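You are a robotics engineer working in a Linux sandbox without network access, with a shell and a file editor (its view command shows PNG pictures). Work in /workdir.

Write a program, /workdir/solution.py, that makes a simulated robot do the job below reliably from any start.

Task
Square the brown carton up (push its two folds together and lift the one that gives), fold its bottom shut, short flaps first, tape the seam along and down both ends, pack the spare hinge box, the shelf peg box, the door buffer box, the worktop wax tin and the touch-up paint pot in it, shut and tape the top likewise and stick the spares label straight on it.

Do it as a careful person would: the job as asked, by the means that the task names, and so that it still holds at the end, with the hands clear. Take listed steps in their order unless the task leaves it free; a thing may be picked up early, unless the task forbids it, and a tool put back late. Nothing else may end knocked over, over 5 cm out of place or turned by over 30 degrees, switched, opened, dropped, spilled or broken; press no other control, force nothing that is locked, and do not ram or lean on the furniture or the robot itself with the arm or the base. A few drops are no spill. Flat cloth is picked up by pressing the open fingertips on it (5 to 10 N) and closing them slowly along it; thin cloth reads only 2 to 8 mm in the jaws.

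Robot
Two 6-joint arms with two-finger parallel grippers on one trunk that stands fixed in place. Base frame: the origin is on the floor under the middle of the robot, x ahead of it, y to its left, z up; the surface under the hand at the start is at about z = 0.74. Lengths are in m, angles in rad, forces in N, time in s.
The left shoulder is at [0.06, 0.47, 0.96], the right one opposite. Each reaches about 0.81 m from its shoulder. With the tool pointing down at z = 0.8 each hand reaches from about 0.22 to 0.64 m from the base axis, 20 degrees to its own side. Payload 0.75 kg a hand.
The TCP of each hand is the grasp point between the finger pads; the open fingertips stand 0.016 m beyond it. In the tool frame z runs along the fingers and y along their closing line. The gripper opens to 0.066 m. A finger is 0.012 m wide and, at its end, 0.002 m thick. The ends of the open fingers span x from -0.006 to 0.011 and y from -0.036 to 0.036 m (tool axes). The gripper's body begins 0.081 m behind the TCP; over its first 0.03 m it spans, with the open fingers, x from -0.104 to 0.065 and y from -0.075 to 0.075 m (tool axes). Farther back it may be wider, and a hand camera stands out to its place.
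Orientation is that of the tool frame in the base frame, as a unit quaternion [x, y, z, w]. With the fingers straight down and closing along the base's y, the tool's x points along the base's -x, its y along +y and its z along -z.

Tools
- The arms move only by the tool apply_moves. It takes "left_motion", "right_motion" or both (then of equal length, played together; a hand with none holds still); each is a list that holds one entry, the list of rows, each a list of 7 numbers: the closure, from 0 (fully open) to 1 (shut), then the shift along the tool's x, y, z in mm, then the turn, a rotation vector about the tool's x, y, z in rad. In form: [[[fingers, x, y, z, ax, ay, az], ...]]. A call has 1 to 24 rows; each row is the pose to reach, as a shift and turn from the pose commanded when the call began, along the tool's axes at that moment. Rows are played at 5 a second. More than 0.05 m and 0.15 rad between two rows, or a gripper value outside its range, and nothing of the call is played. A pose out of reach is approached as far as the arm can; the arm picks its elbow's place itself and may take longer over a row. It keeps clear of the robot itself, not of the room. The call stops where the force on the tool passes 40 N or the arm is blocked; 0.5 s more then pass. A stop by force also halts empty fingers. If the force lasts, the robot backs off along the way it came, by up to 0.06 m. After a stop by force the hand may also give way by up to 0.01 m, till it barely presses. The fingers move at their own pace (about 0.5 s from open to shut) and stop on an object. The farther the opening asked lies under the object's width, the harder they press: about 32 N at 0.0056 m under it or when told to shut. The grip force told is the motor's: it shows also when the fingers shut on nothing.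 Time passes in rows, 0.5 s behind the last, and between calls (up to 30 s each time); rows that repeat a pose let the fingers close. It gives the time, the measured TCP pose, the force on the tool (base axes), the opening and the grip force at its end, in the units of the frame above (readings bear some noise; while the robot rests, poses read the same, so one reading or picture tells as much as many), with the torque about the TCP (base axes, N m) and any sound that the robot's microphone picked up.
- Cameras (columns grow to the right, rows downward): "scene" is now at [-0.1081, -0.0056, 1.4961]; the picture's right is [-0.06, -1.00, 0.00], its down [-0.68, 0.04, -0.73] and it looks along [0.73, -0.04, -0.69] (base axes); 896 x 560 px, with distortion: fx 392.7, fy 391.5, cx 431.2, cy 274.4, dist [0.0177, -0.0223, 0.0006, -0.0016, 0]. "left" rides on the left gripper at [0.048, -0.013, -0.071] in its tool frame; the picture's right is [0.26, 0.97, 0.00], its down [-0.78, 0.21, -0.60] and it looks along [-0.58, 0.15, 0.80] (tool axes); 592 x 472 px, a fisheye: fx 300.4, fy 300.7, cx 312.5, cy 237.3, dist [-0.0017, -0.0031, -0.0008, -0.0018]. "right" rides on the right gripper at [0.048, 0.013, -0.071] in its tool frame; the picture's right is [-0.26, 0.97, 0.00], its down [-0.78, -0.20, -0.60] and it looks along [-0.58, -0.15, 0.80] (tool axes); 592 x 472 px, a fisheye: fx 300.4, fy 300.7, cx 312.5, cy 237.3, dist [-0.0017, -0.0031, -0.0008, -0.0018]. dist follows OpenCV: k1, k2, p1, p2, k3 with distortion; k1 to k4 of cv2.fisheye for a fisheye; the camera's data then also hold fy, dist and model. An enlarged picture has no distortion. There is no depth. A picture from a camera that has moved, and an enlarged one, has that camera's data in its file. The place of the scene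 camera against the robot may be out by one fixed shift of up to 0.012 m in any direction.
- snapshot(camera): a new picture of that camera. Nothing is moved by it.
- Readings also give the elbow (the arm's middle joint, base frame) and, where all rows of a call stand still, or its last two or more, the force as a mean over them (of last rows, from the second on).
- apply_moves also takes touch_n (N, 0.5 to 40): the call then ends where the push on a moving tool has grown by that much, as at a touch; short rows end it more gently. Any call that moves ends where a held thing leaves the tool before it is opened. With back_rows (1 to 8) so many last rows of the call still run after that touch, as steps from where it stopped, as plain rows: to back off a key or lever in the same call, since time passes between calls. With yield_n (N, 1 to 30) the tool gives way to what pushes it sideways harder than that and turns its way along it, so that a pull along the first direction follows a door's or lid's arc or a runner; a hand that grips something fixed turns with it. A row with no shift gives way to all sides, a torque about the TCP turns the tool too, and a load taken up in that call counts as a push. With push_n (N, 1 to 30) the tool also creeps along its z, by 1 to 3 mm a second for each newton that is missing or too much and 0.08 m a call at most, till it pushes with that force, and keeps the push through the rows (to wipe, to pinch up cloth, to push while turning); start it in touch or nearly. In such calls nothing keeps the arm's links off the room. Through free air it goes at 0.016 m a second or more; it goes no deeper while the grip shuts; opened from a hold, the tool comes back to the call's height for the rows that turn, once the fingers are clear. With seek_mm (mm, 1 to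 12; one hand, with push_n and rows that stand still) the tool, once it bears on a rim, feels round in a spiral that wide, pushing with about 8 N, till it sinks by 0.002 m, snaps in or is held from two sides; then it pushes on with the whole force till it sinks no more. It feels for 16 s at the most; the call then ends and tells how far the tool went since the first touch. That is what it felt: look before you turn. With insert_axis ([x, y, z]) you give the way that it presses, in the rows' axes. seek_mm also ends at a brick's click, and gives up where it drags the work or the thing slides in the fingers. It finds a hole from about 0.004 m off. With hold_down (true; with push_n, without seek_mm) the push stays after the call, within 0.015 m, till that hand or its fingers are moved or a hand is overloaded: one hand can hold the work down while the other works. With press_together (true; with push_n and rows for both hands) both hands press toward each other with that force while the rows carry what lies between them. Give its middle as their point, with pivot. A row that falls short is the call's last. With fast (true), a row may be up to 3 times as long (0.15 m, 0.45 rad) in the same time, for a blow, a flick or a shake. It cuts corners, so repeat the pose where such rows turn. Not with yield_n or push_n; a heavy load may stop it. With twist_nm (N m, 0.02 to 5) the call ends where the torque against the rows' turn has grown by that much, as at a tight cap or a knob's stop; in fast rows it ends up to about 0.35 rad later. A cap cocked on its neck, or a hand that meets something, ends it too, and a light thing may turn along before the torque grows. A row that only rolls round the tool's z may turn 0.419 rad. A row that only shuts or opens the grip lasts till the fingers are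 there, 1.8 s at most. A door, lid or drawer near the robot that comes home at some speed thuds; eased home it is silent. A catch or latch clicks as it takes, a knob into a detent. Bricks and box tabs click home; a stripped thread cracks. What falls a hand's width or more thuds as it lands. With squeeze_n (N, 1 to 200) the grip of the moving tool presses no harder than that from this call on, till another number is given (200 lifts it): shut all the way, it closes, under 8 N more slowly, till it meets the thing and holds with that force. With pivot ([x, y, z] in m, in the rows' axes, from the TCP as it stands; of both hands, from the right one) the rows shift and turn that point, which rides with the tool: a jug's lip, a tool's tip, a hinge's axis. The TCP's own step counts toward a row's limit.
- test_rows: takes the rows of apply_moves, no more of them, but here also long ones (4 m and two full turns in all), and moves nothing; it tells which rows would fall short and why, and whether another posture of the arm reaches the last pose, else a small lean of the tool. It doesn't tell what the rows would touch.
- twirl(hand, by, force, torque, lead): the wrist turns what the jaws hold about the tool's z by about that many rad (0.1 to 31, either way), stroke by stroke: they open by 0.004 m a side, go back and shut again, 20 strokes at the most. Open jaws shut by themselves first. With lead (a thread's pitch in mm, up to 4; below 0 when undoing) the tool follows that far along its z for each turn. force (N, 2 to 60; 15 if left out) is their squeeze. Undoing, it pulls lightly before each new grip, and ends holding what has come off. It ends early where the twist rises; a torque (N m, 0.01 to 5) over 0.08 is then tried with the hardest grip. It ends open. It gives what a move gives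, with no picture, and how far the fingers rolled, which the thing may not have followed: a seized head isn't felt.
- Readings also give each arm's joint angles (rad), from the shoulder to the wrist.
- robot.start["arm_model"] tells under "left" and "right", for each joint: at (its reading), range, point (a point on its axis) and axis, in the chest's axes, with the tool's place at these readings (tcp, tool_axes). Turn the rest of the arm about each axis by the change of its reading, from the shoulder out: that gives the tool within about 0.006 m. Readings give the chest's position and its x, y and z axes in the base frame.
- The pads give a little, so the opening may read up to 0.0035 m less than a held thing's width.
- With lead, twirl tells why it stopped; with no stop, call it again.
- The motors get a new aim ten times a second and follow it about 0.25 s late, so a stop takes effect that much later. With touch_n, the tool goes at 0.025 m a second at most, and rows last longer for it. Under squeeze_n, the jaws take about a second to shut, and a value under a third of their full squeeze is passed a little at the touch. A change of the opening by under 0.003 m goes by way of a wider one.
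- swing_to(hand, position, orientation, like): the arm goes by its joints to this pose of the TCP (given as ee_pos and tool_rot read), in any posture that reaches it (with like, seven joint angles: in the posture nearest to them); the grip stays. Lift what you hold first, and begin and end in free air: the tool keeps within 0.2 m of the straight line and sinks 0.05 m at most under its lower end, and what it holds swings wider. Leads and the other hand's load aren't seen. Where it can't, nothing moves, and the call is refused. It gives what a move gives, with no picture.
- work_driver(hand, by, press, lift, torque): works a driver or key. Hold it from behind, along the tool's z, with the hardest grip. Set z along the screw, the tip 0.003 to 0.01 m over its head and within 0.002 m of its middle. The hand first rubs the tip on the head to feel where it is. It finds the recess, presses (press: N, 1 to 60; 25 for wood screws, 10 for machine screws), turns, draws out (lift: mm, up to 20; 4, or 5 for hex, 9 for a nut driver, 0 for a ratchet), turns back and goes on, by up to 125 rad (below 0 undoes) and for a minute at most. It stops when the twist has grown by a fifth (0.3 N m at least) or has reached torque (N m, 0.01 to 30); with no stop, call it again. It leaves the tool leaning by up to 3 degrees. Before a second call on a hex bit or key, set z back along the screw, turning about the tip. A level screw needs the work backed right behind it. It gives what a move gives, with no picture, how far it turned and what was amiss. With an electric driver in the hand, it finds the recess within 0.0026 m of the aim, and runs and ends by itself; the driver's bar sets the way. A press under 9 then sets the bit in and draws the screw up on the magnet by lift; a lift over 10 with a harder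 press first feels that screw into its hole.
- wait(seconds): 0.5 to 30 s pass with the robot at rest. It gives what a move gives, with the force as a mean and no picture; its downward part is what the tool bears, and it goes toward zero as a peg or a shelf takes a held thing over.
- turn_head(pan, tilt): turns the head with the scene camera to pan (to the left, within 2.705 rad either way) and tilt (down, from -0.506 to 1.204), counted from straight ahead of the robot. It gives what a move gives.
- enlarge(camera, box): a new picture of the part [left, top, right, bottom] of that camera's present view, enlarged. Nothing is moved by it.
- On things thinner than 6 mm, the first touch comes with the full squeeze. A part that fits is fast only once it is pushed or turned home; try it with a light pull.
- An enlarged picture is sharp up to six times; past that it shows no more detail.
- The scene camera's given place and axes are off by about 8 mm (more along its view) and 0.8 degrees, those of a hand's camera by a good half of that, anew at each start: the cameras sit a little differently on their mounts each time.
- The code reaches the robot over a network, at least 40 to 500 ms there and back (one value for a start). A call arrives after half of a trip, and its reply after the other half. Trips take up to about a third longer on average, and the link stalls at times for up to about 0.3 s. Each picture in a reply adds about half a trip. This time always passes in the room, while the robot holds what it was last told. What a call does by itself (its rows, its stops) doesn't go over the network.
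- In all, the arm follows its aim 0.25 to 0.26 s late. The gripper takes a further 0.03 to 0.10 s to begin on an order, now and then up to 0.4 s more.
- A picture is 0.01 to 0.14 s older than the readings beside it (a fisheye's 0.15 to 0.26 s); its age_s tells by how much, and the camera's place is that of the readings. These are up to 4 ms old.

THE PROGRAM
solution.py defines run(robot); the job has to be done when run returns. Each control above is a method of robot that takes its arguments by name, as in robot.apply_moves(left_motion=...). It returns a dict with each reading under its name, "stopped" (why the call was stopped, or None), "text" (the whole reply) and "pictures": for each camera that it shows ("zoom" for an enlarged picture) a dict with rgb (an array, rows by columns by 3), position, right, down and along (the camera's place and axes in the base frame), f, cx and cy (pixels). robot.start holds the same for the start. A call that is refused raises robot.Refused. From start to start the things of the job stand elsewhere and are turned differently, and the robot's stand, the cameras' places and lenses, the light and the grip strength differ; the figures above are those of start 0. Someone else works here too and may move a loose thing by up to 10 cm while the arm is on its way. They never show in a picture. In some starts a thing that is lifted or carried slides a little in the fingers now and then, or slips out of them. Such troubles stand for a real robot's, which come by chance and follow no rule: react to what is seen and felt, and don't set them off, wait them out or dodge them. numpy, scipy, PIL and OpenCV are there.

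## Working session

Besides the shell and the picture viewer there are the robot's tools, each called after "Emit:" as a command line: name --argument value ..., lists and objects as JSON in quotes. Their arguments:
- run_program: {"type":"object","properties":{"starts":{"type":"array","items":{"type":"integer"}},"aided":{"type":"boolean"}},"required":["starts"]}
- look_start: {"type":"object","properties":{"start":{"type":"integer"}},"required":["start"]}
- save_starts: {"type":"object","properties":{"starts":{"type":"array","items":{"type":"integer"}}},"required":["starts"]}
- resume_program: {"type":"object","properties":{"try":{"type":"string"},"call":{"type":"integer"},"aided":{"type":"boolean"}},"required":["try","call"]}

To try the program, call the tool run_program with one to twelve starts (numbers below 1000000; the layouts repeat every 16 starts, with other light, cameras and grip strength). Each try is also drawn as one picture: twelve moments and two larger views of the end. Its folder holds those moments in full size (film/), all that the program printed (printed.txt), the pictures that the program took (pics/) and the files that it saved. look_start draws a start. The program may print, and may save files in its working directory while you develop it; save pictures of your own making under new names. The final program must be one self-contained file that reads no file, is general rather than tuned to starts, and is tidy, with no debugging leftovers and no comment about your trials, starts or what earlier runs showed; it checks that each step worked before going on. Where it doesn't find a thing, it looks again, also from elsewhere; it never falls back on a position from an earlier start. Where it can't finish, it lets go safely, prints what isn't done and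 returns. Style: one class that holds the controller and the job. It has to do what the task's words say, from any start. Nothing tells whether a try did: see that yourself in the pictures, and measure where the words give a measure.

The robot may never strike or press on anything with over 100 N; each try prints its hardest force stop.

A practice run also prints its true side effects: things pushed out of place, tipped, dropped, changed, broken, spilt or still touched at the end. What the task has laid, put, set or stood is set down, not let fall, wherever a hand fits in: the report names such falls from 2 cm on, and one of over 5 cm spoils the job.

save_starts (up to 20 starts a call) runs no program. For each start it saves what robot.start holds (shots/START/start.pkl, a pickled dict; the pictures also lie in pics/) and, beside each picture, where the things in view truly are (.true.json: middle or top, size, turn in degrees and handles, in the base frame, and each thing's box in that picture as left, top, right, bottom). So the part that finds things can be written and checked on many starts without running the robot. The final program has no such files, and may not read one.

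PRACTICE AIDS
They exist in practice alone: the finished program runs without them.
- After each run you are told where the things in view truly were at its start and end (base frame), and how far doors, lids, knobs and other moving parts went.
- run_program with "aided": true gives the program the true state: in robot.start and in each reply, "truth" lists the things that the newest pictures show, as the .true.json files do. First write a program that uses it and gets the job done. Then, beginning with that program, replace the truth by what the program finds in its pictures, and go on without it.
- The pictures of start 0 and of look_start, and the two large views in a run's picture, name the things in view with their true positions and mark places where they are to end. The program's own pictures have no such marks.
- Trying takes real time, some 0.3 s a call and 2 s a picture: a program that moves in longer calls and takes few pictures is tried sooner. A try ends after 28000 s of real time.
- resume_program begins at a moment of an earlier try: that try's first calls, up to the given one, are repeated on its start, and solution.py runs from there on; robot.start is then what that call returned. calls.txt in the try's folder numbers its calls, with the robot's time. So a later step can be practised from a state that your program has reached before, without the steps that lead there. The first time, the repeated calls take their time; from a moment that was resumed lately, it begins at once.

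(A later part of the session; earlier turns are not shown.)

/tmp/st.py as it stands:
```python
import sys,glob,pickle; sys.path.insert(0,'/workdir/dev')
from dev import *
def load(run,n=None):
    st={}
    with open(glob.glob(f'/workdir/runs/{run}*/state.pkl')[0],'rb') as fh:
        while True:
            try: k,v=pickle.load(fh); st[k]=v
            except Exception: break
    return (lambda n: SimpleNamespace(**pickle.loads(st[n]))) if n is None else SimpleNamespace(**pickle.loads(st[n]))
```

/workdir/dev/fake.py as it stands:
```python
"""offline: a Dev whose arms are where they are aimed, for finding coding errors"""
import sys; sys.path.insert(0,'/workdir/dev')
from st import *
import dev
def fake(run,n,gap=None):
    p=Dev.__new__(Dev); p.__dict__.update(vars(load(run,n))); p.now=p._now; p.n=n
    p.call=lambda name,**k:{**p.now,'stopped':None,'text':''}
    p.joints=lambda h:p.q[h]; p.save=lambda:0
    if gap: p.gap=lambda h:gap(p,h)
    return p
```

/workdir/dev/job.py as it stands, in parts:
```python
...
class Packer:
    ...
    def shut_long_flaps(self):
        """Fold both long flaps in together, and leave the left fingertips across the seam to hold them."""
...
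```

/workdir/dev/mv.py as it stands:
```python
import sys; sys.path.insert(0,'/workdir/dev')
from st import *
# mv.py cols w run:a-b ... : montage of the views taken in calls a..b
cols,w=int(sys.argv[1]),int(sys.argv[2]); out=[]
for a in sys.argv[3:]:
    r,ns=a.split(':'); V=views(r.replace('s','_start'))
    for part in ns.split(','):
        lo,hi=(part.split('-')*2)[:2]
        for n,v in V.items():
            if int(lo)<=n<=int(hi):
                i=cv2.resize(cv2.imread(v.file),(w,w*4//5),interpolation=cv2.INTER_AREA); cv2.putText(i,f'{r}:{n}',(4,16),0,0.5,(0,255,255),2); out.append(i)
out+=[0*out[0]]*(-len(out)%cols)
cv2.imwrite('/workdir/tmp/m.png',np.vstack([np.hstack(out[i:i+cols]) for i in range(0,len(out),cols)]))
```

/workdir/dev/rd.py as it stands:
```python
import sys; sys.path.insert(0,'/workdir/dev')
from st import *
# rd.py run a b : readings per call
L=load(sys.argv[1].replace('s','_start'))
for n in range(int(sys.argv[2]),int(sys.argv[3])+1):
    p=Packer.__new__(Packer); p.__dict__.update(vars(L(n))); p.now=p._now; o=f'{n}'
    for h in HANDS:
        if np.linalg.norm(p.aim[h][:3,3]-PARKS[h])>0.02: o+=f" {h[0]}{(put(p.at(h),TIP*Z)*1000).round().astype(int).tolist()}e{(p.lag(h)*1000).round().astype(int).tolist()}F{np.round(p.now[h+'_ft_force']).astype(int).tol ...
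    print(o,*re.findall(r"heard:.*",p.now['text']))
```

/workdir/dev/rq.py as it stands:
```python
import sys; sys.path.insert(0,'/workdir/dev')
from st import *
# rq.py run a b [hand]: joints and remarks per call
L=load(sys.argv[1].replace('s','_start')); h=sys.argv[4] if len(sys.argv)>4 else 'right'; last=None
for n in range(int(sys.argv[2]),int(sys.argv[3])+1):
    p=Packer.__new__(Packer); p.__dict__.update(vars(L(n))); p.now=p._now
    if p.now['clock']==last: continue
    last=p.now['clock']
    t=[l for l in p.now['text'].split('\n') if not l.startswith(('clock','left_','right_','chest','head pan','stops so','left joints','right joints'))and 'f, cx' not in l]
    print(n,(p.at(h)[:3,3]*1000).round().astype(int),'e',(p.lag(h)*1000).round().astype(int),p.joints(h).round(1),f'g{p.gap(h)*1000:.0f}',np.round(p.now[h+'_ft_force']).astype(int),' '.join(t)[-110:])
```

Emit:
run_program --starts '[65,67,68,69,71,72,75,76,78,79]' --aided true

```text
start 65: the program ran to its end; ended at 1686 s after 799 calls; force stops 0; side effects: none; picture: runs/144_start65/film.png
truly, at the start (base frame, m): brown carton middle [0.379, -0.102, 0.742], turned -75.0 degrees; spare hinge box middle [0.35, 0.371, 0.757], turned 17.0 degrees; brown carton inside top [0.336, -0.114, 0.828], turned -75.0 degrees; shelf peg box middle [0.368, 0.246, 0.753], turned -36.0 degrees; door buffer box middle [0.486, 0.299, 0.755], turned -93.0 degrees; worktop wax tin middle [0.5, 0.181, 0.753], turned 59.0 degrees; touch-up paint pot middle [0.395, 0.136, 0.765], turned 145.0 degrees; spares label middle [0.627, 0.195, 0.815], turned -118.0 degrees; brown carton left wall middle [0.37, -0.068, 0.749], turned to 2.0 degrees (shut 90.0, open 0.0); brown carton left bottom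 flap middle [0.283, -0.091, 0.749], turned to 0.0 degrees (shut 90.0, open 0.0); brown carton front bottom flap middle [0.288, -0.126, 0.742], turned to 0.0 degrees (shut 90.0, open 0.0); brown carton left top flap middle [0.457, -0.046, 0.749], turned to 0.0 degrees (shut 90.0, open 0.0); brown carton front top flap middle [0.47, -0.079, 0.742], turned to 0.0 degrees (shut 90.0, open 0.0); brown carton back wall middle [0.422, -0.267, 0.752], turned to 178.0 degrees (shut 90.0, open 0.0); brown carton back bottom flap middle [0.331, -0.29, 0.752], turned to 0.0 degrees (shut 90.0, open 0.0); brown carton back top flap middle [0.513, -0.243, 0.752], turned to 0.0 degrees (shut 90.0, open 0.0)
truly, at the end (base frame, m): brown carton middle [0.418, -0.033, 0.792], turned 0.0 degrees; spares label middle [0.416, -0.076, 0.845], turned -90.0 degrees
truly, parts that move: brown carton left wall turns from 90 (shut) to 0 (open) degrees: 2 at the start, 2 to 122.2 on the way, 88.4 at the end; brown carton left bottom flap turns from 90 (shut) to 0 (open) degrees: 0 at the start, -0.1 to 158.2 on the way, 89.7 at the end; brown carton front bottom flap turns from 90 (shut) to 0 (open) degrees: 0 at the start, -2.2 to 90.4 on the way, 90 at the end; brown carton left top flap turns from 90 (shut) to 0 (open) degrees: 0 at the start, 0 to 150.6 on the way, 90 at the end; brown carton front top flap turns from 90 (shut) to 0 (open) degrees: 0 at the start, -89.9 to 90.3 on the way, 90.2 at the end; brown carton back wall turns from 90 (shut) to 0 (open) degrees: 178 at the start, 45 to 178 on the way, 91.6 at the end; brown carton back bottom flap turns from 90 (shut) to 0 (open) degrees: 0 at the start, -1.4 to 90.5 on the way, 90 at the end; brown carton back top flap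 turns from 90 (shut) to 0 (open) degrees: 0 at the start, -95.5 to 90.3 on the way, 90 at the end
[380] tape | rr| rr| rr| snap
[734] tape | rr| rr| rr| snap
[798] The carton is packed, taped and labelled.
2240s real

start 67: the program ran to its end; ended at 1827 s after 910 calls; force stops 0; side effects: none; picture: runs/144_start67/film.png
truly, at the start (base frame, m): spare hinge box middle [0.383, 0.174, 0.757], turned -34.0 degrees; brown carton inside top [0.402, -0.126, 0.828], turned -95.0 degrees; shelf peg box middle [0.367, 0.077, 0.753], turned 166.0 degrees; door buffer box middle [0.536, 0.276, 0.755], turned 175.0 degrees; worktop wax tin middle [0.608, 0.039, 0.753], turned 162.0 degrees; touch-up paint pot middle [0.581, 0.171, 0.765], turned 164.0 degrees; spares label middle [0.675, 0.196, 0.815], turned -68.0 degrees; brown carton front bottom flap middle [0.353, -0.122, 0.742], turned to 0.0 degrees (shut 90.0, open 0.0); brown carton left bottom flap middle [0.36, -0.087, 0.749], turned to 0.0 degrees (shut 90.0, open 0.0); brown carton left wall middle [0.45, -0.096, 0.749], turned to 2.0 degrees (shut 90.0, open 0.0); brown carton back bottom flap middle [0.337, -0.291, 0.752], turned to 0.0 degrees (shut 90.0, open 0.0); brown carton back wall middle [0.431, -0.3, 0.752], turned to 178.0 degrees (shut 90.0, open 0.0); brown carton front top flap middle [0.54, -0.139, 0.742], turned to 0.0 degrees (shut 90.0, open 0.0); brown carton left top flap middle [0.539, -0.104, 0.749], turned to 0.0 degrees (shut 90.0, open 0.0); brown carton back top flap middle [0.524, -0.308, 0.752], turned to 0.0 degrees (shut 90.0, open 0.0)
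truly, at the end (base frame, m): brown carton middle [0.421, -0.034, 0.792], turned 1.0 degrees; spares label middle [0.42, -0.073, 0.845], turned -89.0 degrees
truly, parts that move: brown carton front bottom flap turns from 90 (shut) to 0 (open) degrees: 0 at the start, -1.8 to 90.3 on the way, 90 at the end; brown carton left bottom flap turns from 90 (shut) to 0 (open) degrees: 0 at the start, -0.1 to 156.5 on the way, 89.7 at the end; brown carton left wall turns from 90 (shut) to 0 (open) degrees: 2 at the start, 2 to 116.9 on the way, 87.8 at the end; brown carton back bottom flap turns from 90 (shut) to 0 (open) degrees: 0 at the start, -1.1 to 90.4 on the way, 90 at the end; brown carton back wall turns from 90 (shut) to 0 (open) degrees: 178 at the start, 45 to 178 on the way, 92.2 at the end; brown carton front top flap turns from 90 (shut) to 0 (open) degrees: 0 at the start, -92.1 to 90.3 on the way, 90.2 at the end; brown carton left top flap turns from 90 (shut) to 0 (open) degrees: 0 at the start, 0 to 152.4 on the way, 90 at the end; brown carton back top flap turns from 90 (shut) to 0 (open) degrees: 0 at the start, -92.6 to 90.3 on the way, 89.9 at the end
[460] tape | rrr| rr| rr| snap
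[850] tape | rr| rr| rr| snap
[907] The carton is packed, taped and labelled.
2406s real

start 68: the program ran to its end; ended at 2038 s after 988 calls; force stops 0; side effects: none; picture: runs/144_start68/film.png
truly, at the start (base frame, m): brown carton middle [0.375, -0.298, 0.742], turned -92.0 degrees; spare hinge box middle [0.332, 0.174, 0.757], turned 71.0 degrees; brown carton inside top [0.33, -0.296, 0.828], turned -92.0 degrees; shelf peg box middle [0.492, -0.021, 0.753], turned -32.0 degrees; door buffer box middle [0.456, -0.098, 0.755], turned 170.0 degrees; worktop wax tin middle [0.304, -0.095, 0.753], turned -63.0 degrees; touch-up paint pot middle [0.566, -0.201, 0.765], turned -99.0 degrees; spares label middle [0.45, 0.137, 0.815], turned -97.0 degrees; label feeder middle [0.475, 0.134, 0.777], turned -97.0 degrees; brown carton back bottom flap middle [0.275, -0.464, 0.752], turned to 0.0 degrees (shut 90.0, open 0.0); brown carton front bottom flap middle [0.281, -0.295, 0.742], turned to 0.0 degrees (shut 90.0, open 0.0); brown carton left bottom flap middle [0.286, -0.26, 0.749], turned to 0.0 degrees (shut 90.0, open 0.0); brown carton back wall middle [0.369, -0.468, 0.752], turned to 178.0 degrees (shut 90.0, open 0.0); brown carton left wall middle [0.376, -0.263, 0.749], turned to 2.0 degrees (shut 90.0, open 0.0); brown carton back top flap middle [0.463, -0.471, 0.752], turned to 0.0 degrees (shut 90.0, open 0.0); brown carton front top flap middle [0.469, -0.301, 0.742], turned to 0.0 degrees (shut 90.0, open 0.0)
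truly, at the end (base frame, m): brown carton middle [0.417, -0.04, 0.792], turned 0.0 degrees; spares label middle [0.414, -0.078, 0.845], turned -92.0 degrees; blue tape gun middle [0.447, -0.701, 0.769], turned 25.0 degrees
truly, parts that move: brown carton back bottom flap turns from 90 (shut) to 0 (open) degrees: 0 at the start, -1.5 to 90.3 on the way, 90 at the end; brown carton front bottom flap turns from 90 (shut) to 0 (open) degrees: 0 at the start, -1.4 to 90.3 on the way, 90 at the end; brown carton left bottom flap turns from 90 (shut) to 0 (open) degrees: 0 at the start, 0 to 151 on the way, 89.7 at the end; brown carton back wall turns from 90 (shut) to 0 (open) degrees: 178 at the start, 45 to 178 on the way, 91.2 at the end; brown carton left wall turns from 90 (shut) to 0 (open) degrees: 2 at the start, 2 to 121.3 on the way, 88.8 at the end; brown carton back top flap turns from 90 (shut) to 0 (open) degrees: 0 at the start, -94.3 to 90.6 on the way, 90.2 at the end; brown carton front top flap turns from 90 (shut) to 0 (open) degrees: 0 at the start, -89.2 to 90.4 on the way, 90.3 at the end; brown carton left top flap turns from 90 (shut) to 0 (open) degrees: 0 at the start, 0 to 152.6 on the way, 90.2 at the end
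[281] Drawing back, because the carton has not opened far enough. open_carton:2159 push_folds:1548
[513] tape | rrr| r| r| snap
[919] tape | rrr| r| rr| snap
[985] The carton is packed, taped and labelled.
2668s real

start 69: the program ran to its end; ended at 1825 s after 888 calls; force stops 0; side effects: none; picture: runs/144_start69/film.png
truly, at the start (base frame, m): brown carton middle [0.373, -0.13, 0.742], turned -55.0 degrees; spare hinge box middle [0.32, 0.189, 0.757], turned -46.0 degrees; brown carton inside top [0.336, -0.156, 0.828], turned -55.0 degrees; shelf peg box middle [0.292, 0.366, 0.753], turned 25.0 degrees; door buffer box middle [0.496, 0.208, 0.755], turned 157.0 degrees; worktop wax tin middle [0.446, 0.093, 0.753], turned -40.0 degrees; touch-up paint pot middle [0.557, 0.065, 0.765], turned -4.0 degrees; spares label middle [0.598, 0.205, 0.815], turned -95.0 degrees; brown carton left wall middle [0.352, -0.101, 0.749], turned to 2.0 degrees (shut 90.0, open 0.0); brown carton front bottom flap middle [0.296, -0.184, 0.742], turned to 0.0 degrees (shut 90.0, open 0.0); brown carton left bottom flap middle [0.279, -0.153, 0.749], turned to 0.0 degrees (shut 90.0, open 0.0); brown carton back wall middle [0.471, -0.268, 0.752], turned to 178.0 degrees (shut 90.0, open 0.0); brown carton front top flap middle [0.449, -0.075, 0.742], turned to 0.0 degrees (shut 90.0, open 0.0); brown carton left top flap middle [0.426, -0.049, 0.749], turned to 0.0 degrees (shut 90.0, open 0.0); brown carton back bottom flap middle [0.395, -0.323, 0.752], turned to 0.0 degrees (shut 90.0, open 0.0); brown carton back top flap middle [0.548, -0.214, 0.752], turned to 0.0 degrees (shut 90.0, open 0.0)
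truly, at the end (base frame, m): brown carton middle [0.427, -0.034, 0.792], turned 1.0 degrees; spares label middle [0.422, -0.073, 0.845], turned -90.0 degrees
truly, parts that move: brown carton left wall turns from 90 (shut) to 0 (open) degrees: 2 at the start, 2 to 116.2 on the way, 88.6 at the end; brown carton front bottom flap turns from 90 (shut) to 0 (open) degrees: 0 at the start, -2 to 90.5 on the way, 90 at the end; brown carton left bottom flap turns from 90 (shut) to 0 (open) degrees: 0 at the start, 0 to 159.9 on the way, 89.7 at the end; brown carton back wall turns from 90 (shut) to 0 (open) degrees: 178 at the start, 45 to 178 on the way, 91.4 at the end; brown carton front top flap turns from 90 (shut) to 0 (open) degrees: 0 at the start, -89.9 to 90.3 on the way, 90.2 at the end; brown carton left top flap turns from 90 (shut) to 0 (open) degrees: 0 at the start, 0 to 154.2 on the way, 90 at the end; brown carton back bottom flap turns from 90 (shut) to 0 (open) degrees: 0 at the start, -1.5 to 90.5 on the way, 90 at the end; brown carton back top flap turns from 90 (shut) to 0 (open) degrees: 0 at the start, -93.6 to 90.3 on the way, 90 at the end
[443] tape | rrr| rr| r| snap
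[823] tape | rrr| r| rr| snap
[883] The carton is packed, taped and labelled.
2408s real

start 71: the program ran to its end; ended at 1901 s after 862 calls; force stops 0; side effects: none; picture: runs/144_start71/film.png
truly, at the start (base frame, m): brown carton middle [0.349, -0.255, 0.742], turned -64.0 degrees; spare hinge box middle [0.328, 0.19, 0.757], turned 78.0 degrees; brown carton inside top [0.309, -0.275, 0.828], turned -64.0 degrees; shelf peg box middle [0.403, -0.034, 0.753], turned 71.0 degrees; door buffer box middle [0.358, 0.081, 0.755], turned -150.0 degrees; worktop wax tin middle [0.312, -0.047, 0.753], turned -117.0 degrees; touch-up paint pot middle [0.493, -0.078, 0.765], turned 164.0 degrees; spares label middle [0.476, 0.109, 0.815], turned -88.0 degrees; label feeder middle [0.502, 0.11, 0.777], turned -88.0 degrees; brown carton left top flap middle [0.414, -0.184, 0.749], turned to 0.0 degrees (shut 90.0, open 0.0); brown carton back wall middle [0.424, -0.408, 0.752], turned to 178.0 degrees (shut 90.0, open 0.0); brown carton left wall middle [0.333, -0.224, 0.749], turned to 2.0 degrees (shut 90.0, open 0.0); brown carton front top flap middle [0.433, -0.214, 0.742], turned to 0.0 degrees (shut 90.0, open 0.0); brown carton back top flap middle [0.508, -0.366, 0.752], turned to 0.0 degrees (shut 90.0, open 0.0); brown carton back bottom flap middle [0.34, -0.449, 0.752], turned to 0.0 degrees (shut 90.0, open 0.0); brown carton front bottom flap middle [0.264, -0.297, 0.742], turned to 0.0 degrees (shut 90.0, open 0.0)
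truly, at the end (base frame, m): brown carton middle [0.348, -0.075, 0.793], turned 48.0 degrees; spare hinge box middle [0.442, -0.152, 0.76], turned -41.0 degrees; brown carton inside top [0.413, -0.133, 0.748], turned 48.0 degrees; shelf peg box middle [0.386, -0.103, 0.757], turned 138.0 degrees; door buffer box middle [0.444, -0.149, 0.792], turned 138.0 degrees; worktop wax tin middle [0.444, -0.151, 0.821], turned 21.0 degrees; touch-up paint pot middle [0.384, -0.096, 0.795], turned -152.0 degrees; spares label middle [0.476, 0.109, 0.815], turned -88.0 degrees; blue tape gun middle [0.374, -0.647, 0.769], turned -6.0 degrees
truly, parts that move: brown carton left top flap turns from 90 (shut) to 0 (open) degrees: 0 at the start, 0 to 154 on the way, 88.9 at the end; brown carton back wall turns from 90 (shut) to 0 (open) degrees: 178 at the start, 45 to 178 on the way, 92 at the end; brown carton left wall turns from 90 (shut) to 0 (open) degrees: 2 at the start, 2 to 113.6 on the way, 88 at the end; brown carton front top flap turns from 90 (shut) to 0 (open) degrees: 0 at the start, -90.1 to 3.7 on the way, -39.6 at the end; brown carton back top flap turns from 90 (shut) to 0 (open) degrees: 0 at the start, -92.8 to 2.2 on the way, -35.3 at the end; brown carton back bottom flap turns from 90 (shut) to 0 (open) degrees: 0 at the start, -1.5 to 90.4 on the way, 89.9 at the end; brown carton front bottom flap turns from 90 (shut) to 0 (open) degrees: 0 at the start, -2.2 to 90.4 on the way, 89.9 at the end; brown carton left bottom flap turns from 90 (shut) to 0 (open) degrees: 0 at the start, -0.7 to 155.7 on the way, 89.7 at the end
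[519] tape | rr| rr| r| snap
[840] Drawing back, because the right hand has no room for its work. shut_and_tape:2168 shut_long_flaps:1735 choose:124 choose:913
[852] Drawing back, because the right hand has no room for its work. shut_and_tape:2168 shut_long_flaps:1735 choose:124 choose:913
[860] Stopped because the right hand has no room for its work. shut_and_tape:2168 shut_long_flaps:1735 choose:124 choose:913
2441s real

start 72: the program ran to its end; ended at 2070 s after 918 calls; force stops 0; side effects: none; picture: runs/144_start72/film.png
truly, at the start (base frame, m): brown carton middle [0.452, -0.188, 0.742], turned -70.0 degrees; spare hinge box middle [0.595, 0.028, 0.757], turned 46.0 degrees; brown carton inside top [0.41, -0.203, 0.828], turned -70.0 degrees; shelf peg box middle [0.373, 0.063, 0.753], turned -64.0 degrees; door buffer box middle [0.381, 0.172, 0.755], turned 108.0 degrees; worktop wax tin middle [0.475, 0.045, 0.753], turned 43.0 degrees; touch-up paint pot middle [0.48, 0.178, 0.765], turned 129.0 degrees; spares label middle [0.603, 0.21, 0.815], turned -67.0 degrees; brown carton left bottom flap middle [0.355, -0.186, 0.749], turned to 0.0 degrees (shut 90.0, open 0.0); brown carton front bottom flap middle [0.364, -0.221, 0.742], turned to 0.0 degrees (shut 90.0, open 0.0); brown carton left wall middle [0.44, -0.155, 0.749], turned to 2.0 degrees (shut 90.0, open 0.0); brown carton back bottom flap middle [0.423, -0.38, 0.752], turned to 0.0 degrees (shut 90.0, open 0.0); brown carton left top flap middle [0.524, -0.124, 0.749], turned to 0.0 degrees (shut 90.0, open 0.0); brown carton back wall middle [0.511, -0.347, 0.752], turned to 178.0 degrees (shut 90.0, open 0.0); brown carton front top flap middle [0.54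, -0.155, 0.742], turned to 0.0 degrees (shut 90.0, open 0.0); brown carton back top flap middle [0.599, -0.315, 0.752], turned to 0.0 degrees (shut 90.0, open 0.0)
truly, at the end (base frame, m): brown carton middle [0.417, -0.033, 0.792], turned 0.0 degrees; spares label middle [0.414, -0.074, 0.845], turned -91.0 degrees; blue tape gun middle [0.504, -0.57, 0.769], turned 5.0 degrees
truly, parts that move: brown carton left bottom flap turns from 90 (shut) to 0 (open) degrees: 0 at the start, -0.4 to 156.3 on the way, 89.7 at the end; brown carton front bottom flap turns from 90 (shut) to 0 (open) degrees: 0 at the start, -2.1 to 90.4 on the way, 90 at the end; brown carton left wall turns from 90 (shut) to 0 (open) degrees: 2 at the start, 2 to 114.4 on the way, 88 at the end; brown carton back bottom flap turns from 90 (shut) to 0 (open) degrees: 0 at the start, -1.4 to 90.5 on the way, 90 at the end; brown carton left top flap turns from 90 (shut) to 0 (open) degrees: 0 at the start, 0 to 152.4 on the way, 90.1 at the end; brown carton back wall turns from 90 (shut) to 0 (open) degrees: 178 at the start, 45 to 178 on the way, 92 at the end; brown carton front top flap turns from 90 (shut) to 0 (open) degrees: 0 at the start, -88.8 to 90.3 on the way, 90.2 at the end; brown carton back top flap turns from 90 (shut) to 0 (open) degrees: 0 at the start, -93.6 to 90.3 on the way, 90 at the end
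[460] tape | rr| rr| r| snap
[828] Fetching the tape gun, because a move fell short: out of reach. return_gun:1893 set_down:1188 travel:867 pass_through:886 swing:749
[853] tape | rrrr| r| rr| snap
[912] The carton is packed, taped and labelled.
2790s real

start 75: the program ran to its end; ended at 1700 s after 876 calls; force stops 0; side effects: none; picture: runs/144_start75/film.png
truly, at the start (base frame, m): spare hinge box middle [0.353, 0.171, 0.757], turned 89.0 degrees; brown carton inside top [0.473, -0.144, 0.828], turned -102.0 degrees; shelf peg box middle [0.392, 0.051, 0.753], turned 78.0 degrees; door buffer box middle [0.472, 0.196, 0.755], turned 90.0 degrees; worktop wax tin middle [0.519, 0.06, 0.753], turned 173.0 degrees; touch-up paint pot middle [0.556, 0.128, 0.765], turned 4.0 degrees; spares label middle [0.637, 0.224, 0.815], turned -82.0 degrees; brown carton front bottom flap middle [0.425, -0.134, 0.742], turned to 0.0 degrees (shut 90.0, open 0.0); brown carton left bottom flap middle [0.436, -0.1, 0.749], turned to 0.0 degrees (shut 90.0, open 0.0); brown carton back bottom flap middle [0.39, -0.3, 0.752], turned to 0.0 degrees (shut 90.0, open 0.0); brown carton left wall middle [0.524, -0.119, 0.749], turned to 2.0 degrees (shut 90.0, open 0.0); brown carton right bottom flap middle [0.386, -0.335, 0.745], turned to -0.0 degrees (shut 90.0, open 0.0); brown carton back wall middle [0.482, -0.32, 0.752], turned to 178.0 degrees (shut 90.0, open 0.0); brown carton left top flap middle [0.612, -0.138, 0.749], turned to 0.0 degrees (shut 90.0, open 0.0); brown carton front top flap middle [0.609, -0.173, 0.742], turned to 0.0 degrees (shut 90.0, open 0.0); brown carton back top flap middle [0.573, -0.339, 0.752], turned to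 0.0 degrees (shut 90.0, open 0.0)
truly, at the end (base frame, m): brown carton middle [0.421, -0.036, 0.792], turned 0.0 degrees; spares label middle [0.416, -0.078, 0.845], turned -90.0 degrees
truly, parts that move: brown carton front bottom flap turns from 90 (shut) to 0 (open) degrees: 0 at the start, -3.1 to 90.4 on the way, 90 at the end; brown carton left bottom flap turns from 90 (shut) to 0 (open) degrees: 0 at the start, -0.4 to 151.8 on the way, 89.7 at the end; brown carton back bottom flap turns from 90 (shut) to 0 (open) degrees: 0 at the start, -6.3 to 90.5 on the way, 90 at the end; brown carton left wall turns from 90 (shut) to 0 (open) degrees: 2 at the start, 2 to 119.6 on the way, 88.1 at the end; brown carton right bottom flap turns from 90 (shut) to 0 (open) degrees: -0 at the start, -0 to 156.2 on the way, 90.1 at the end; brown carton back wall turns from 90 (shut) to 0 (open) degrees: 178 at the start, 45 to 178 on the way, 91.9 at the end; brown carton left top flap turns from 90 (shut) to 0 (open) degrees: 0 at the start, 0 to 151.8 on the way, 90 at the end; brown carton front top flap turns from 90 (shut) to 0 (open) degrees: 0 at the start, -83.9 to 90.3 on the way, 90.2 at the end
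[163] Drawing back, because something has slipped out of the jaws. clear_away:1267 shift_good:1217 set_down:1188 travel:867 pass_through:888
[414] tape | rrr| rr| r| snap
[506] Drawing back, because the shelf peg box has moved. pack:1994 hand_over:2028 shift_good:1209 pick:1170 check_place:1091
[809] tape | rrr| rr| rr| snap
[871] The carton is packed, taped and labelled.
2391s real

start 76: the program ran to its end; ended at 1904 s after 970 calls; force stops 0; side effects: none; picture: runs/144_start76/film.png
truly, at the start (base frame, m): brown carton middle [0.355, -0.215, 0.742], turned -90.0 degrees; spare hinge box middle [0.526, -0.024, 0.757], turned 3.0 degrees; brown carton inside top [0.31, -0.215, 0.828], turned -90.0 degrees; shelf peg box middle [0.294, 0.18, 0.753], turned 22.0 degrees; door buffer box middle [0.355, -0.057, 0.755], turned -151.0 degrees; worktop wax tin middle [0.404, 0.143, 0.753], turned -2.0 degrees; touch-up paint pot middle [0.441, -0.049, 0.765], turned -13.0 degrees; spares label middle [0.48, 0.08, 0.815], turned -90.0 degrees; label feeder middle [0.506, 0.08, 0.777], turned -90.0 degrees; brown carton back wall middle [0.355, -0.385, 0.752], turned to 178.0 degrees (shut 90.0, open 0.0); brown carton back bottom flap middle [0.261, -0.385, 0.752], turned to 0.0 degrees (shut 90.0, open 0.0); brown carton back top flap middle [0.449, -0.385, 0.752], turned to 0.0 degrees (shut 90.0, open 0.0); brown carton left wall middle [0.355, -0.18, 0.749], turned to 2.0 degrees (shut 90.0, open 0.0); brown carton front bottom flap middle [0.261, -0.215, 0.742], turned to 0.0 degrees (shut 90.0, open 0.0); brown carton front top flap middle [0.449, -0.215, 0.742], turned to 0.0 degrees (shut 90.0, open 0.0); brown carton left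 bottom flap middle [0.265, -0.18, 0.749], turned to 0.0 degrees (shut 90.0, open 0.0)
truly, at the end (base frame, m): brown carton middle [0.423, -0.028, 0.792], turned 1.0 degrees; spares label middle [0.421, -0.069, 0.845], turned -91.0 degrees; blue tape gun middle [0.375, -0.655, 0.769], turned 10.0 degrees
truly, parts that move: brown carton back wall turns from 90 (shut) to 0 (open) degrees: 178 at the start, 45 to 178 on the way, 91.4 at the end; brown carton back bottom flap turns from 90 (shut) to 0 (open) degrees: 0 at the start, -1.4 to 90.5 on the way, 90 at the end; brown carton back top flap turns from 90 (shut) to 0 (open) degrees: 0 at the start, -92.4 to 90.5 on the way, 90.1 at the end; brown carton left wall turns from 90 (shut) to 0 (open) degrees: 2 at the start, 2 to 119.6 on the way, 88.6 at the end; brown carton front bottom flap turns from 90 (shut) to 0 (open) degrees: 0 at the start, -1.5 to 90.4 on the way, 90 at the end; brown carton front top flap turns from 90 (shut) to 0 (open) degrees: 0 at the start, -89.3 to 90.4 on the way, 90.3 at the end; brown carton left bottom flap turns from 90 (shut) to 0 (open) degrees: 0 at the start, 0 to 156.7 on the way, 89.7 at the end; brown carton left top flap turns from 90 (shut) to 0 (open) degrees: 0 at the start, 0 to 153.3 on the way, 90 at the end
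[165] Drawing back, because the right hand has no room for its work. clear_away:1264 shift_good:1209 pick:1167 way_to:1162 choose:124
[177] Drawing back, because the right hand has no room for its work. clear_away:1264 shift_good:1209 pick:1167 way_to:1162 choose:124
[207] Drawing back, because the right hand has no room for its work. clear_away:1264 shift_good:1209 pick:1167 way_to:1162 choose:124
[219] Drawing back, because the right hand has no room for its work. clear_away:1264 shift_good:1209 pick:1167 way_to:1162 choose:124
[489] tape | rrrr| r| r| snap
[578] Drawing back, because something has slipped out of the jaws. pack:1994 hand_over:2028 shift_good:1217 set_down:1188 travel:867
[706] Drawing back, because the touch-up paint pot has moved. pack:1995 pick:1170 check_place:1091
[891] tape | rrr| r| rr| snap
[968] The carton is packed, taped and labelled.
2704s real

start 78: the program ran to its end; ended at 1876 s after 869 calls; force stops 0; side effects: none; picture: runs/144_start78/film.png
truly, at the start (base frame, m): brown carton middle [0.432, -0.1, 0.742], turned -57.0 degrees; spare hinge box middle [0.45, 0.188, 0.757], turned 93.0 degrees; brown carton inside top [0.395, -0.124, 0.828], turned -57.0 degrees; shelf peg box middle [0.345, 0.161, 0.753], turned 93.0 degrees; door buffer box middle [0.292, 0.306, 0.755], turned 66.0 degrees; worktop wax tin middle [0.545, 0.106, 0.753], turned 165.0 degrees; touch-up paint pot middle [0.456, 0.302, 0.765], turned -155.0 degrees; spares label middle [0.572, 0.231, 0.815], turned -72.0 degrees; brown carton left bottom flap middle [0.338, -0.12, 0.749], turned to 0.0 degrees (shut 90.0, open 0.0); brown carton front bottom flap middle [0.354, -0.151, 0.742], turned to 0.0 degrees (shut 90.0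, open 0.0); brown carton left wall middle [0.413, -0.071, 0.749], turned to 2.0 degrees (shut 90.0, open 0.0); brown carton left top flap middle [0.488, -0.021, 0.749], turned to 0.0 degrees (shut 90.0, open 0.0); label feeder middle [0.597, 0.239, 0.777], turned -72.0 degrees; brown carton front top flap middle [0.511, -0.048, 0.742], turned to 0.0 degrees (shut 90.0, open 0.0); brown carton back bottom flap middle [0.447, -0.293, 0.752], turned to 0.0 degrees (shut 90.0, open 0.0); brown carton back wall middle [0.526, -0.242, 0.752], turned to 178.0 degrees (shut 90.0, open 0.0)
truly, at the end (base frame, m): brown carton middle [0.424, -0.032, 0.792], turned 0.0 degrees; spares label middle [0.422, -0.072, 0.845], turned -90.0 degrees
truly, parts that move: brown carton left bottom flap turns from 90 (shut) to 0 (open) degrees: 0 at the start, -0.5 to 157.8 on the way, 89.7 at the end; brown carton front bottom flap turns from 90 (shut) to 0 (open) degrees: 0 at the start, -3.1 to 90.5 on the way, 90 at the end; brown carton left wall turns from 90 (shut) to 0 (open) degrees: 2 at the start, 2 to 118.7 on the way, 88.7 at the end; brown carton left top flap turns from 90 (shut) to 0 (open) degrees: 0 at the start, 0 to 153.4 on the way, 90 at the end; brown carton front top flap turns from 90 (shut) to 0 (open) degrees: 0 at the start, -87.7 to 90.3 on the way, 90.3 at the end; brown carton back bottom flap turns from 90 (shut) to 0 (open) degrees: 0 at the start, -1.5 to 90.5 on the way, 90 at the end; brown carton back wall turns from 90 (shut) to 0 (open) degrees: 178 at the start, 45 to 178 on the way, 91.3 at the end; brown carton back top flap turns from 90 (shut) to 0 (open) degrees: 0 at the start, -93.5 to 90.3 on the way, 90 at the end
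[416] tape | rrr| r| rr| snap
[503] Drawing back, because the shelf peg box has moved. pack:1994 hand_over:2028 shift_good:1209 pick:1170 check_place:1091
[781] Fetching the tape gun, because a move fell short: out of reach. return_gun:1893 set_down:1188 travel:867 pass_through:886 swing:749
[805] tape | rrr| r| rr| snap
[864] The carton is packed, taped and labelled.
2452s real

start 79: the program ran to its end; ended at 1722 s after 715 calls; force stops 0; side effects: none; picture: runs/144_start79/film.png
truly, at the start (base frame, m): brown carton middle [0.329, -0.233, 0.742], turned -85.0 degrees; spare hinge box middle [0.331, 0.068, 0.757], turned -141.0 degrees; brown carton inside top [0.285, -0.237, 0.828], turned -85.0 degrees; shelf peg box middle [0.306, 0.226, 0.753], turned -75.0 degrees; door buffer box middle [0.277, -0.035, 0.755], turned 86.0 degrees; worktop wax tin middle [0.37, -0.035, 0.753], turned 125.0 degrees; touch-up paint pot middle [0.583, -0.061, 0.765], turned 171.0 degrees; spares label middle [0.541, 0.105, 0.815], turned -82.0 degrees; label feeder middle [0.567, 0.109, 0.777], turned -82.0 degrees; brown carton left wall middle [0.326, -0.198, 0.749], turned to 2.0 degrees (shut 90.0, open 0.0); brown carton left top flap middle [0.416, -0.19, 0.749], turned to 0.0 degrees (shut 90.0, open 0.0); brown carton left bottom flap middle [0.237, -0.206, 0.749], turned to 0.0 degrees (shut 90.0, open 0.0); brown carton back wall middle [0.345, -0.402, 0.752], turned to 178.0 degrees (shut 90.0, open 0.0); brown carton back top flap middle [0.438, -0.394, 0.752], turned to 0.0 degrees (shut 90.0, open 0.0); brown carton front top flap middle [0.423, -0.225, 0.742], turned to 0.0 degrees (shut 90.0, open 0.0); brown carton back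 bottom flap middle [0.251, -0.411, 0.752], turned to 0.0 degrees (shut 90.0, open 0.0)
truly, at the end (base frame, m): brown carton middle [0.387, -0.104, 0.792], turned 8.0 degrees; spare hinge box middle [0.403, -0.225, 0.761], turned 98.0 degrees; shelf peg box middle [0.399, -0.136, 0.757], turned -82.0 degrees; door buffer box middle [0.41, -0.227, 0.793], turned -82.0 degrees; worktop wax tin middle [0.406, -0.209, 0.821], turned -22.0 degrees; touch-up paint pot middle [0.397, -0.128, 0.795], turned -94.0 degrees; spares label middle [0.541, 0.105, 0.815], turned -82.0 degrees; blue tape gun middle [0.467, -0.641, 0.769], turned 29.0 degrees
truly, parts that move: brown carton left wall turns from 90 (shut) to 0 (open) degrees: 2 at the start, 2 to 118.7 on the way, 87.8 at the end; brown carton left top flap turns from 90 (shut) to 0 (open) degrees: 0 at the start, 0 to 0 on the way, 0 at the end; brown carton left bottom flap turns from 90 (shut) to 0 (open) degrees: 0 at the start, -0.6 to 156.9 on the way, 89.9 at the end; brown carton back wall turns from 90 (shut) to 0 (open) degrees: 178 at the start, 45 to 178 on the way, 92.2 at the end; brown carton back top flap turns from 90 (shut) to 0 (open) degrees: 0 at the start, -92.2 to 3.5 on the way, -46.9 at the end; brown carton front top flap turns from 90 (shut) to 0 (open) degrees: 0 at the start, -85.2 to 4.2 on the way, -43.2 at the end; brown carton back bottom flap turns from 90 (shut) to 0 (open) degrees: 0 at the start, -1.5 to 90.3 on the way, 90 at the end; brown carton front bottom flap turns from 90 (shut) to 0 (open) degrees: 0 at the start, -2.5 to 90.3 on the way, 90.1 at the end
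[461] tape | rrr| r| rr| snap
[554] Drawing back, because something has slipped out of the jaws. pack:1994 hand_over:2028 shift_good:1217 set_down:1188 travel:867
[702] Drawing back, because the touch-up paint pot is not at its place in the carton. pack:2005 check_berth:2019
[710] Drawing back, because the left hand has no room for its work. pack:1994 hand_over:2028 shift_good:1209 pick:1167 way_to:1162
[714] Stopped because the left hand has no room for its work. pack:1994 hand_over:2028 shift_good:1209 pick:1167 way_to:1162
2104s real
```

```bash
cd /workdir; tail -22 runs/144_start71/log.txt | cut -c1-160; echo; tail -22 runs/144_start79/log.txt | cut -c1-160; python3 dev/mv.py 3 520 144s79:690-703
```

```text
[791] C 0.416 -0.151 42 92 f0.38 e1,1,0 w88.0 t90 |0/-0 -46/-45 94/89 -41/-
[795] trim r [ 0.  0. 13.] 1 [-1. -0. -3.] 0.47
[805] trim r [ 5. -2. -1.] 1 [ 1.  0. -1.] 1.69
[807] C 0.412 -0.156 41 92 f0.37 e-0,1,0 wNone t90 |46/- -45/- 92/- -39/-
[808] trim r [1. 2. 4.] 1 [ 1. -1. -1.] 1.11
[821] trim r [-3. -2. -2.] 1 [-0.  1.  1.] 1.69
[823] C 0.410 -0.153 40 92 f0.38 e0,1,1 wNone t90 |92/- -44/- 92/- -40/-
== shut_short_flaps  [823] 2352s
[825] trim l [ 7. -0.  6.] 1 [-2. -1. -1.] 0.21
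[829] C 0.410 -0.153 40 92 f0.33 e0,1,1 w88.0 t90 |92/91 -44/-45 92/89 -40/-36
[837] C 0.416 -0.130 49 92 f0.34 e1,0,1 wNone t90 |92/- -44/- 92/- -40/-
== slide  [837] 2392s
[840] Drawing back, because the right hand has no room for its work. shut_and_tape:2168 shut_long_flaps:1735 choose:124 choose:913
[849] C 0.416 -0.130 49 92 f0.40 e1,0,1 wNone t90 |92/- -40/- 92/- -40/-
== survey  [849] 2418s
label feeder [1.  0.7] 0.0; tape gun [ 3.7 -0.4] -0.1; spare hinge  [-0.3 -1.1] -0.5; shelf peg bo [-4.2  2.9] 0.5; door buffer  [-2.3 -4.1] 0.5; worktop wax  [
== slide  [849] 2418s
== square  [849] 2418s
== shut_short_flaps  [849] 2418s
== slide  [849] 2418s
[852] Drawing back, because the right hand has no room for its work. shut_and_tape:2168 shut_long_flaps:1735 choose:124 choose:913
[860] Stopped because the right hand has no room for its work. shut_and_tape:2168 shut_long_flaps:1735 choose:124 choose:913

== pack door buffer box [633] 1883s
[-3. -3. -0.] 0 -0.0035
[641] trim l [-2. -2.  3.] 1 [ 1.  1. -1.] 1.04
[647] trim l [ 2.  0. -6.] 1 [-1.  2.  1.] 1.64
[651] trim r [1. 0. 6.] 1 [ 1.  1. -0.] 1.05
[658] C 0.402 -0.191 8 92 f0.41 e-0,-1,-0 w87.8 t90 |1/- -43/-43 -0/0 -48/-
[659] trim r [-3.  1. -4.] 1 [0. 1. 1.] 1.25
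[661] C 0.402 -0.191 8 92 f0.37 e-0,-1,-0 w87.8 t90 |1/-0 -43/-43 -0/0 -48/-47
[668] C 0.402 -0.191 8 92 f0.39 e0,-1,-0 wNone t90 |1/- -43/- -0/- -48/-
== pack worktop wax tin [668] 1979s
[14. -2. -1.] 0 -0.0043
[684] trim r [ 2. -3.  4.] 1 [0. 1. 1.] 1.27
[691] C 0.402 -0.191 8 92 f0.40 e-0,-1,-0 w87.8 t90 |1/- -43/-43 -0/0 -48/-
[693] trim r [-2.  3. -3.] 1 [ 1. -0.  2.] 1.34
[695] C 0.402 -0.191 8 92 f0.39 e0,-1,-0 w87.8 t90 |1/-0 -43/-43 -0/0 -48/-47
[702] C 0.402 -0.191 8 92 f0.39 e1,-1,-0 wNone t90 |1/- -43/- -0/- -48/-
[702] Drawing back, because the touch-up paint pot is not at its place in the carton. pack:2005 check_berth:2019
[709] C 0.402 -0.191 8 92 f0.39 e-0,-1,-0 wNone t90 |1/- -43/- -0/- -48/-
== survey  [709] 2091s
label feeder [ 1.9 -3.1] 0.1; tape gun [-1.5  1.6] 1.0; spare hinge  [ 3.6 -0.6] -0.3; shelf peg bo [ -3.  -10.3] -0.3; door buffer  [-3.4  1.4] -0.3; worktop w
[710] Drawing back, because the left hand has no room for its work. pack:1994 hand_over:2028 shift_good:1209 pick:1167 way_to:1162
[714] Stopped because the left hand has no room for its work. pack:1994 hand_over:2028 shift_good:1209 pick:1167 way_to:1162
```

View /workdir/tmp/m.png

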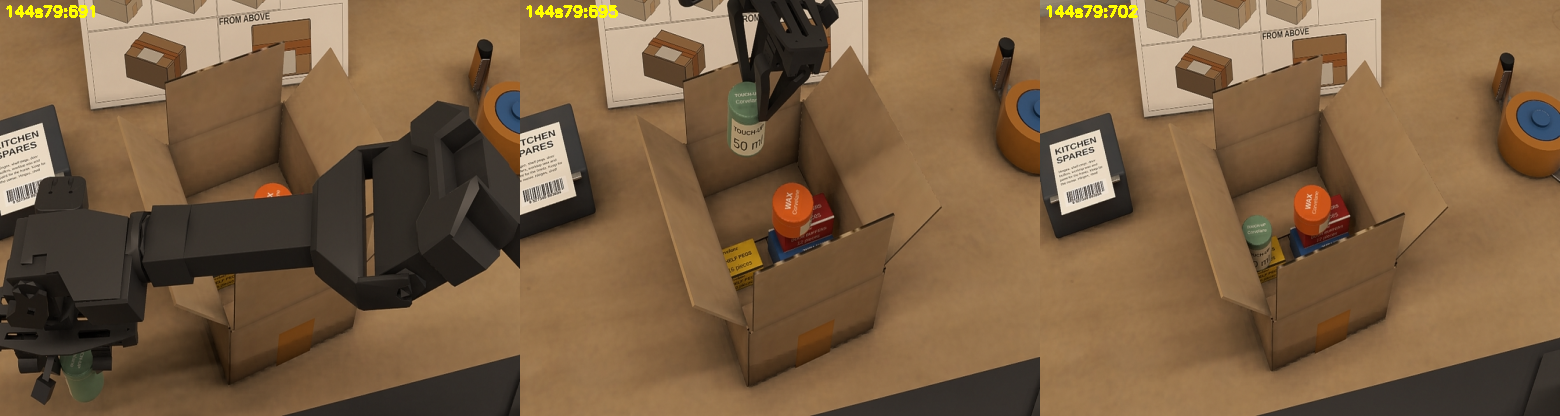

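```bash
cd /workdir; cat > /tmp/b5.py <<'EOF'
import sys; sys.path.insert(0,'/workdir/dev')
from fake import *
p=fake('144_start71',837); p.see_carton=lambda *a,**k:0; p.verbose=True
print(p.things['leaflet'])
try: p.shut_long_flaps()
except Trouble as e: print(e)
EOF
OMP_NUM_THREADS=1 python3 /tmp/b5.py; python3 dev/rd.py 144s72 822 832; python3 dev/rq.py 144s72 824 830 right;  python3 dev/rd.py 144s78 776 784; python3 dev/rq.py 144s78 777 783 right; cat > /tmp/t.py <<'EOF'
import sys; sys.path.insert(0,'/workdir/dev')
from st import *
for run,n in (('144_start72',828),('144_start78',781)):
    p=load(run,n); print([l for l in p._now['text'].split('\n') if not l.startswith(('left','chest','head'))])
EOF
python3 /tmp/t.py; grep -E "^ *(828|829|827)" runs/144_start72/calls.txt | cut -c1-300
```

```text
(array([[ 0.9816, -0.1908,  0.    ,  0.7143],
       [ 0.1908,  0.9816,  0.    , -0.3849],
       [ 0.    ,  0.    ,  1.    ,  0.87  ],
       [ 0.    ,  0.    ,  0.    ,  1.    ]]), array([0.1   , 0.2207, 0.13  ]))
# room 0.49 (10, {'leaflet': -0.003})
# room 0.49 (10, {'leaflet': -0.003})
the right hand has no room for its work
822 l[372,-100,853]e[0,5,-2]F[2,-1,25]P[0,0,-24] r[226,-343,1099]e[-2,-2,4]F[-1,0,-6]P[0,0,0] heard: snap
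823 l[350,-86,891]e[1,0,-4]F[2,-2,-2]P[0,0,0] r[227,-343,1100]e[-1,-2,4]F[-1,0,-6]P[0,0,0]
824 l[349,-86,892]e[0,1,-3]F[2,-2,-1]P[0,0,0] r[416,-679,1158]e[-23,0,-32]F[-2,1,-5]P[0,0,0]
825 l[349,-86,892]e[0,1,-3]F[0,-2,0]P[0,0,0] r[438,-682,1197]e[-3,-3,4]F[-2,0,-4]P[0,0,0]
826 l[349,-86,892]e[0,1,-3]F[2,-1,-2]P[0,0,0] r[461,-664,1217]e[-14,-26,7]F[-3,0,-4]P[0,0,0]
827 l[349,-86,893]e[0,1,-2]F[1,-2,-1]P[0,0,0] r[462,-665,1216]e[-14,-26,6]F[-3,0,-5]P[0,0,0]
828 l[349,-86,893]e[0,1,-2]F[1,0,-2]P[0,0,0] r[462,-665,1217]e[-14,-26,7]F[-2,0,-4]P[0,0,0]
829 l[348,-86,892]e[-1,1,-3]F[1,-1,-2]P[0,0,0] r[461,-662,1269]e[-1,3,22]F[1,0,-5]P[0,0,0]
830 l[348,-86,892]e[-1,1,-3]F[1,-2,-2]P[0,0,0] r[461,-661,1264]e[-1,3,17]F[1,0,-3]P[0,0,0]
831 l[348,-86,893]e[-1,1,-2]F[0,-1,-1]P[0,0,0] r[474,-642,1348]e[3,1,0]F[-2,2,-6]P[0,0,0]
832 l[348,-86,893]e[-1,1,-2]F[0,-1,-1]P[0,0,0] r[511,-564,1093]e[67,18,255]F[0,0,-3]P[0,0,0]
824 [ 405 -670 1164] e [-23   0 -32] [-0.4 -0.5  2.1 -0.7  0.5  1.2] g23 [-2  1 -5] 
825 [ 425 -673 1200] e [-3 -3  4] [-0.4 -0.4  2.1 -1.   0.3  1.3] g23 [-2  0 -4] 
826 [ 447 -657 1218] e [-14 -26   7] [-0.4 -0.4  2.1 -1.   0.   1.2] g23 [-3  0 -4]  as the arm can: row 5 (row 5: the arm can't take that pose from this posture; short by 0.005 m and 0.052 rad)
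827 [ 448 -657 1217] e [-14 -26   6] [-0.4 -0.4  2.1 -1.   0.   1.2] g23 [-3  0 -5]  as the arm can: row 1 (row 1: the arm can't take that pose from this posture; short by 0.006 m and 0.052 rad)
828 [ 448 -657 1218] e [-14 -26   7] [-0.4 -0.4  2.1 -1.   0.   1.2] g23 [-2  0 -4]  as the arm can: row 1 (row 1: the arm can't take that pose from this posture; short by 0.006 m and 0.052 rad)
829 [ 447 -654 1270] e [-1  3 22] [-0.4 -0.4  1.9 -0.2  0.1  0.4] g23 [ 1  0 -5] 
830 [ 447 -654 1265] e [-1  3 17] [-0.4 -0.4  1.9 -0.2  0.1  0.4] g23 [ 1  0 -3] 
776 l[370,-95,851]e[-1,6,-4]F[0,-1,24]P[0,0,-24] r[229,-340,1100]e[-1,-2,3]F[-2,0,-6]P[0,0,0] heard: snap
777 l[348,-82,891]e[0,1,-4]F[2,-3,0]P[0,0,0] r[230,-340,1100]e[-1,-2,3]F[-1,0,-6]P[0,0,0]
778 l[347,-81,891]e[-1,1,-4]F[1,-3,-1]P[0,0,0] r[481,-408,1267]e[-22,40,14]F[-3,0,-5]P[0,0,0]
779 l[347,-81,892]e[-1,1,-3]F[1,-2,-1]P[0,0,0] r[502,-452,1258]e[-3,-1,5]F[-2,0,-4]P[0,0,0]
780 l[347,-81,892]e[-1,1,-3]F[0,-2,-1]P[0,0,0] r[513,-502,1222]e[1,21,46]F[-2,-1,-4]P[0,0,0]
781 l[347,-81,892]e[-1,1,-3]F[1,-2,-1]P[0,0,0] r[513,-504,1220]e[1,20,44]F[-3,-1,-5]P[0,0,0]
782 l[347,-81,892]e[-1,1,-3]F[0,-1,-2]P[0,0,0] r[512,-501,1255]e[-1,2,4]F[-1,-1,-4]P[0,0,0]
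783 l[347,-81,892]e[-1,1,-3]F[1,-2,-1]P[0,0,0] r[512,-501,1256]e[-1,2,5]F[0,-1,-4]P[0,0,0]
784 l[347,-81,892]e[-1,1,-3]F[0,-1,0]P[0,0,0] r[512,-500,1258]e[0,1,1]F[-1,0,-4]P[0,0,0]
777 [ 231 -351 1112] e [-1 -2  3] [-0.1 -0.6  2.1  0.8  1.7  0.5] g23 [-1  0 -6] 
778 [ 467 -414 1266] e [-22  40  14] [-0.1 -0.5  2.1  1.9  0.5 -1.3] g23 [-3  0 -5] 
779 [ 486 -455 1257] e [-3 -1  5] [-0.1 -0.4  2.1  2.   0.3 -1.5] g23 [-2  0 -4] 
780 [ 497 -501 1223] e [ 1 21 46] [-0.1 -0.4  2.   2.1  0.  -1.7] g23 [-2 -1 -4] r as the arm can: row 6 (row 6: the arm can't take that pose from this posture; short by 0.011 m and 0.07 rad)
781 [ 497 -503 1221] e [ 1 20 44] [-0.1 -0.4  2.   2.1  0.  -1.7] g23 [-3 -1 -5] r as the arm can: row 1 (row 1: the arm can't take that pose from this posture; short by 0.01 m and 0.052 rad)
782 [ 496 -500 1255] e [-1  2  4] [-0.1 -0.4  2.   2.   0.  -1.7] g23 [-1 -1 -4] ar as the arm can: row 2 (row 2: the arm can't take that pose from this posture; short by 0.012 m and 0.0 rad)
783 [ 496 -500 1256] e [-1  2  5] [-0.1 -0.4  2.   2.   0.  -1.7] g23 [ 0 -1 -4] ar as the arm can: row 1 (row 1: the arm can't take that pose from this posture; short by 0.009 m and 0.0 rad)
['clock: 1878.0', 'right_ee_pos: [0.4446, -0.6626, 1.2161]', 'right_tool_rot: [0.254, 0.695, -0.085, 0.667]', 'right_ft_force: [-1.8, 0.4, -3.9]', 'right_moment: [0.19, 0.35, -0.01]', 'right_finger_gap: 0.0226', 'right_finger_force: 33.2', 'right_joint angles: [-0.452, -0.419, 0.0, 2.066, -0.929, 0.035, 1.154]', 'right_elbow: [-0.0015, -0.4392, 1.2548]', "right hand out of reach, approached as far as the arm can: row 1 (row 1: the arm can't take that pose from this posture; short by 0.006 m and 0.052 rad)", "right joints allow a turn about the tool's z of: [3.84, -5.236]"]
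['clock: 1693.8', 'right_ee_pos: [0.4979, -0.5055, 1.224]', 'right_tool_rot: [0.161, 0.715, 0.094, 0.674]', 'right_ft_force: [-2.9, -1.2, -5.1]', 'right_moment: [0.08, 0.36, 0.03]', 'right_finger_gap: 0.0227', 'right_finger_force: 32.7', 'right_joint angles: [-0.079, -0.391, 0.0, 2.033, 2.1, -0.005, -1.74]', 'right_elbow: [0.0025, -0.4658, 1.259]', "right hand out of reach, approached as far as the arm can: row 1 (row 1: the arm can't take that pose from this posture; short by 0.01 m and 0.052 rad)", "right joints allow a turn about the tool's z of: [5.76, -6.283]"]
827 1877.0 s apply_moves
828 1878.0 s apply_moves
829 1879.4 s apply_moves
```

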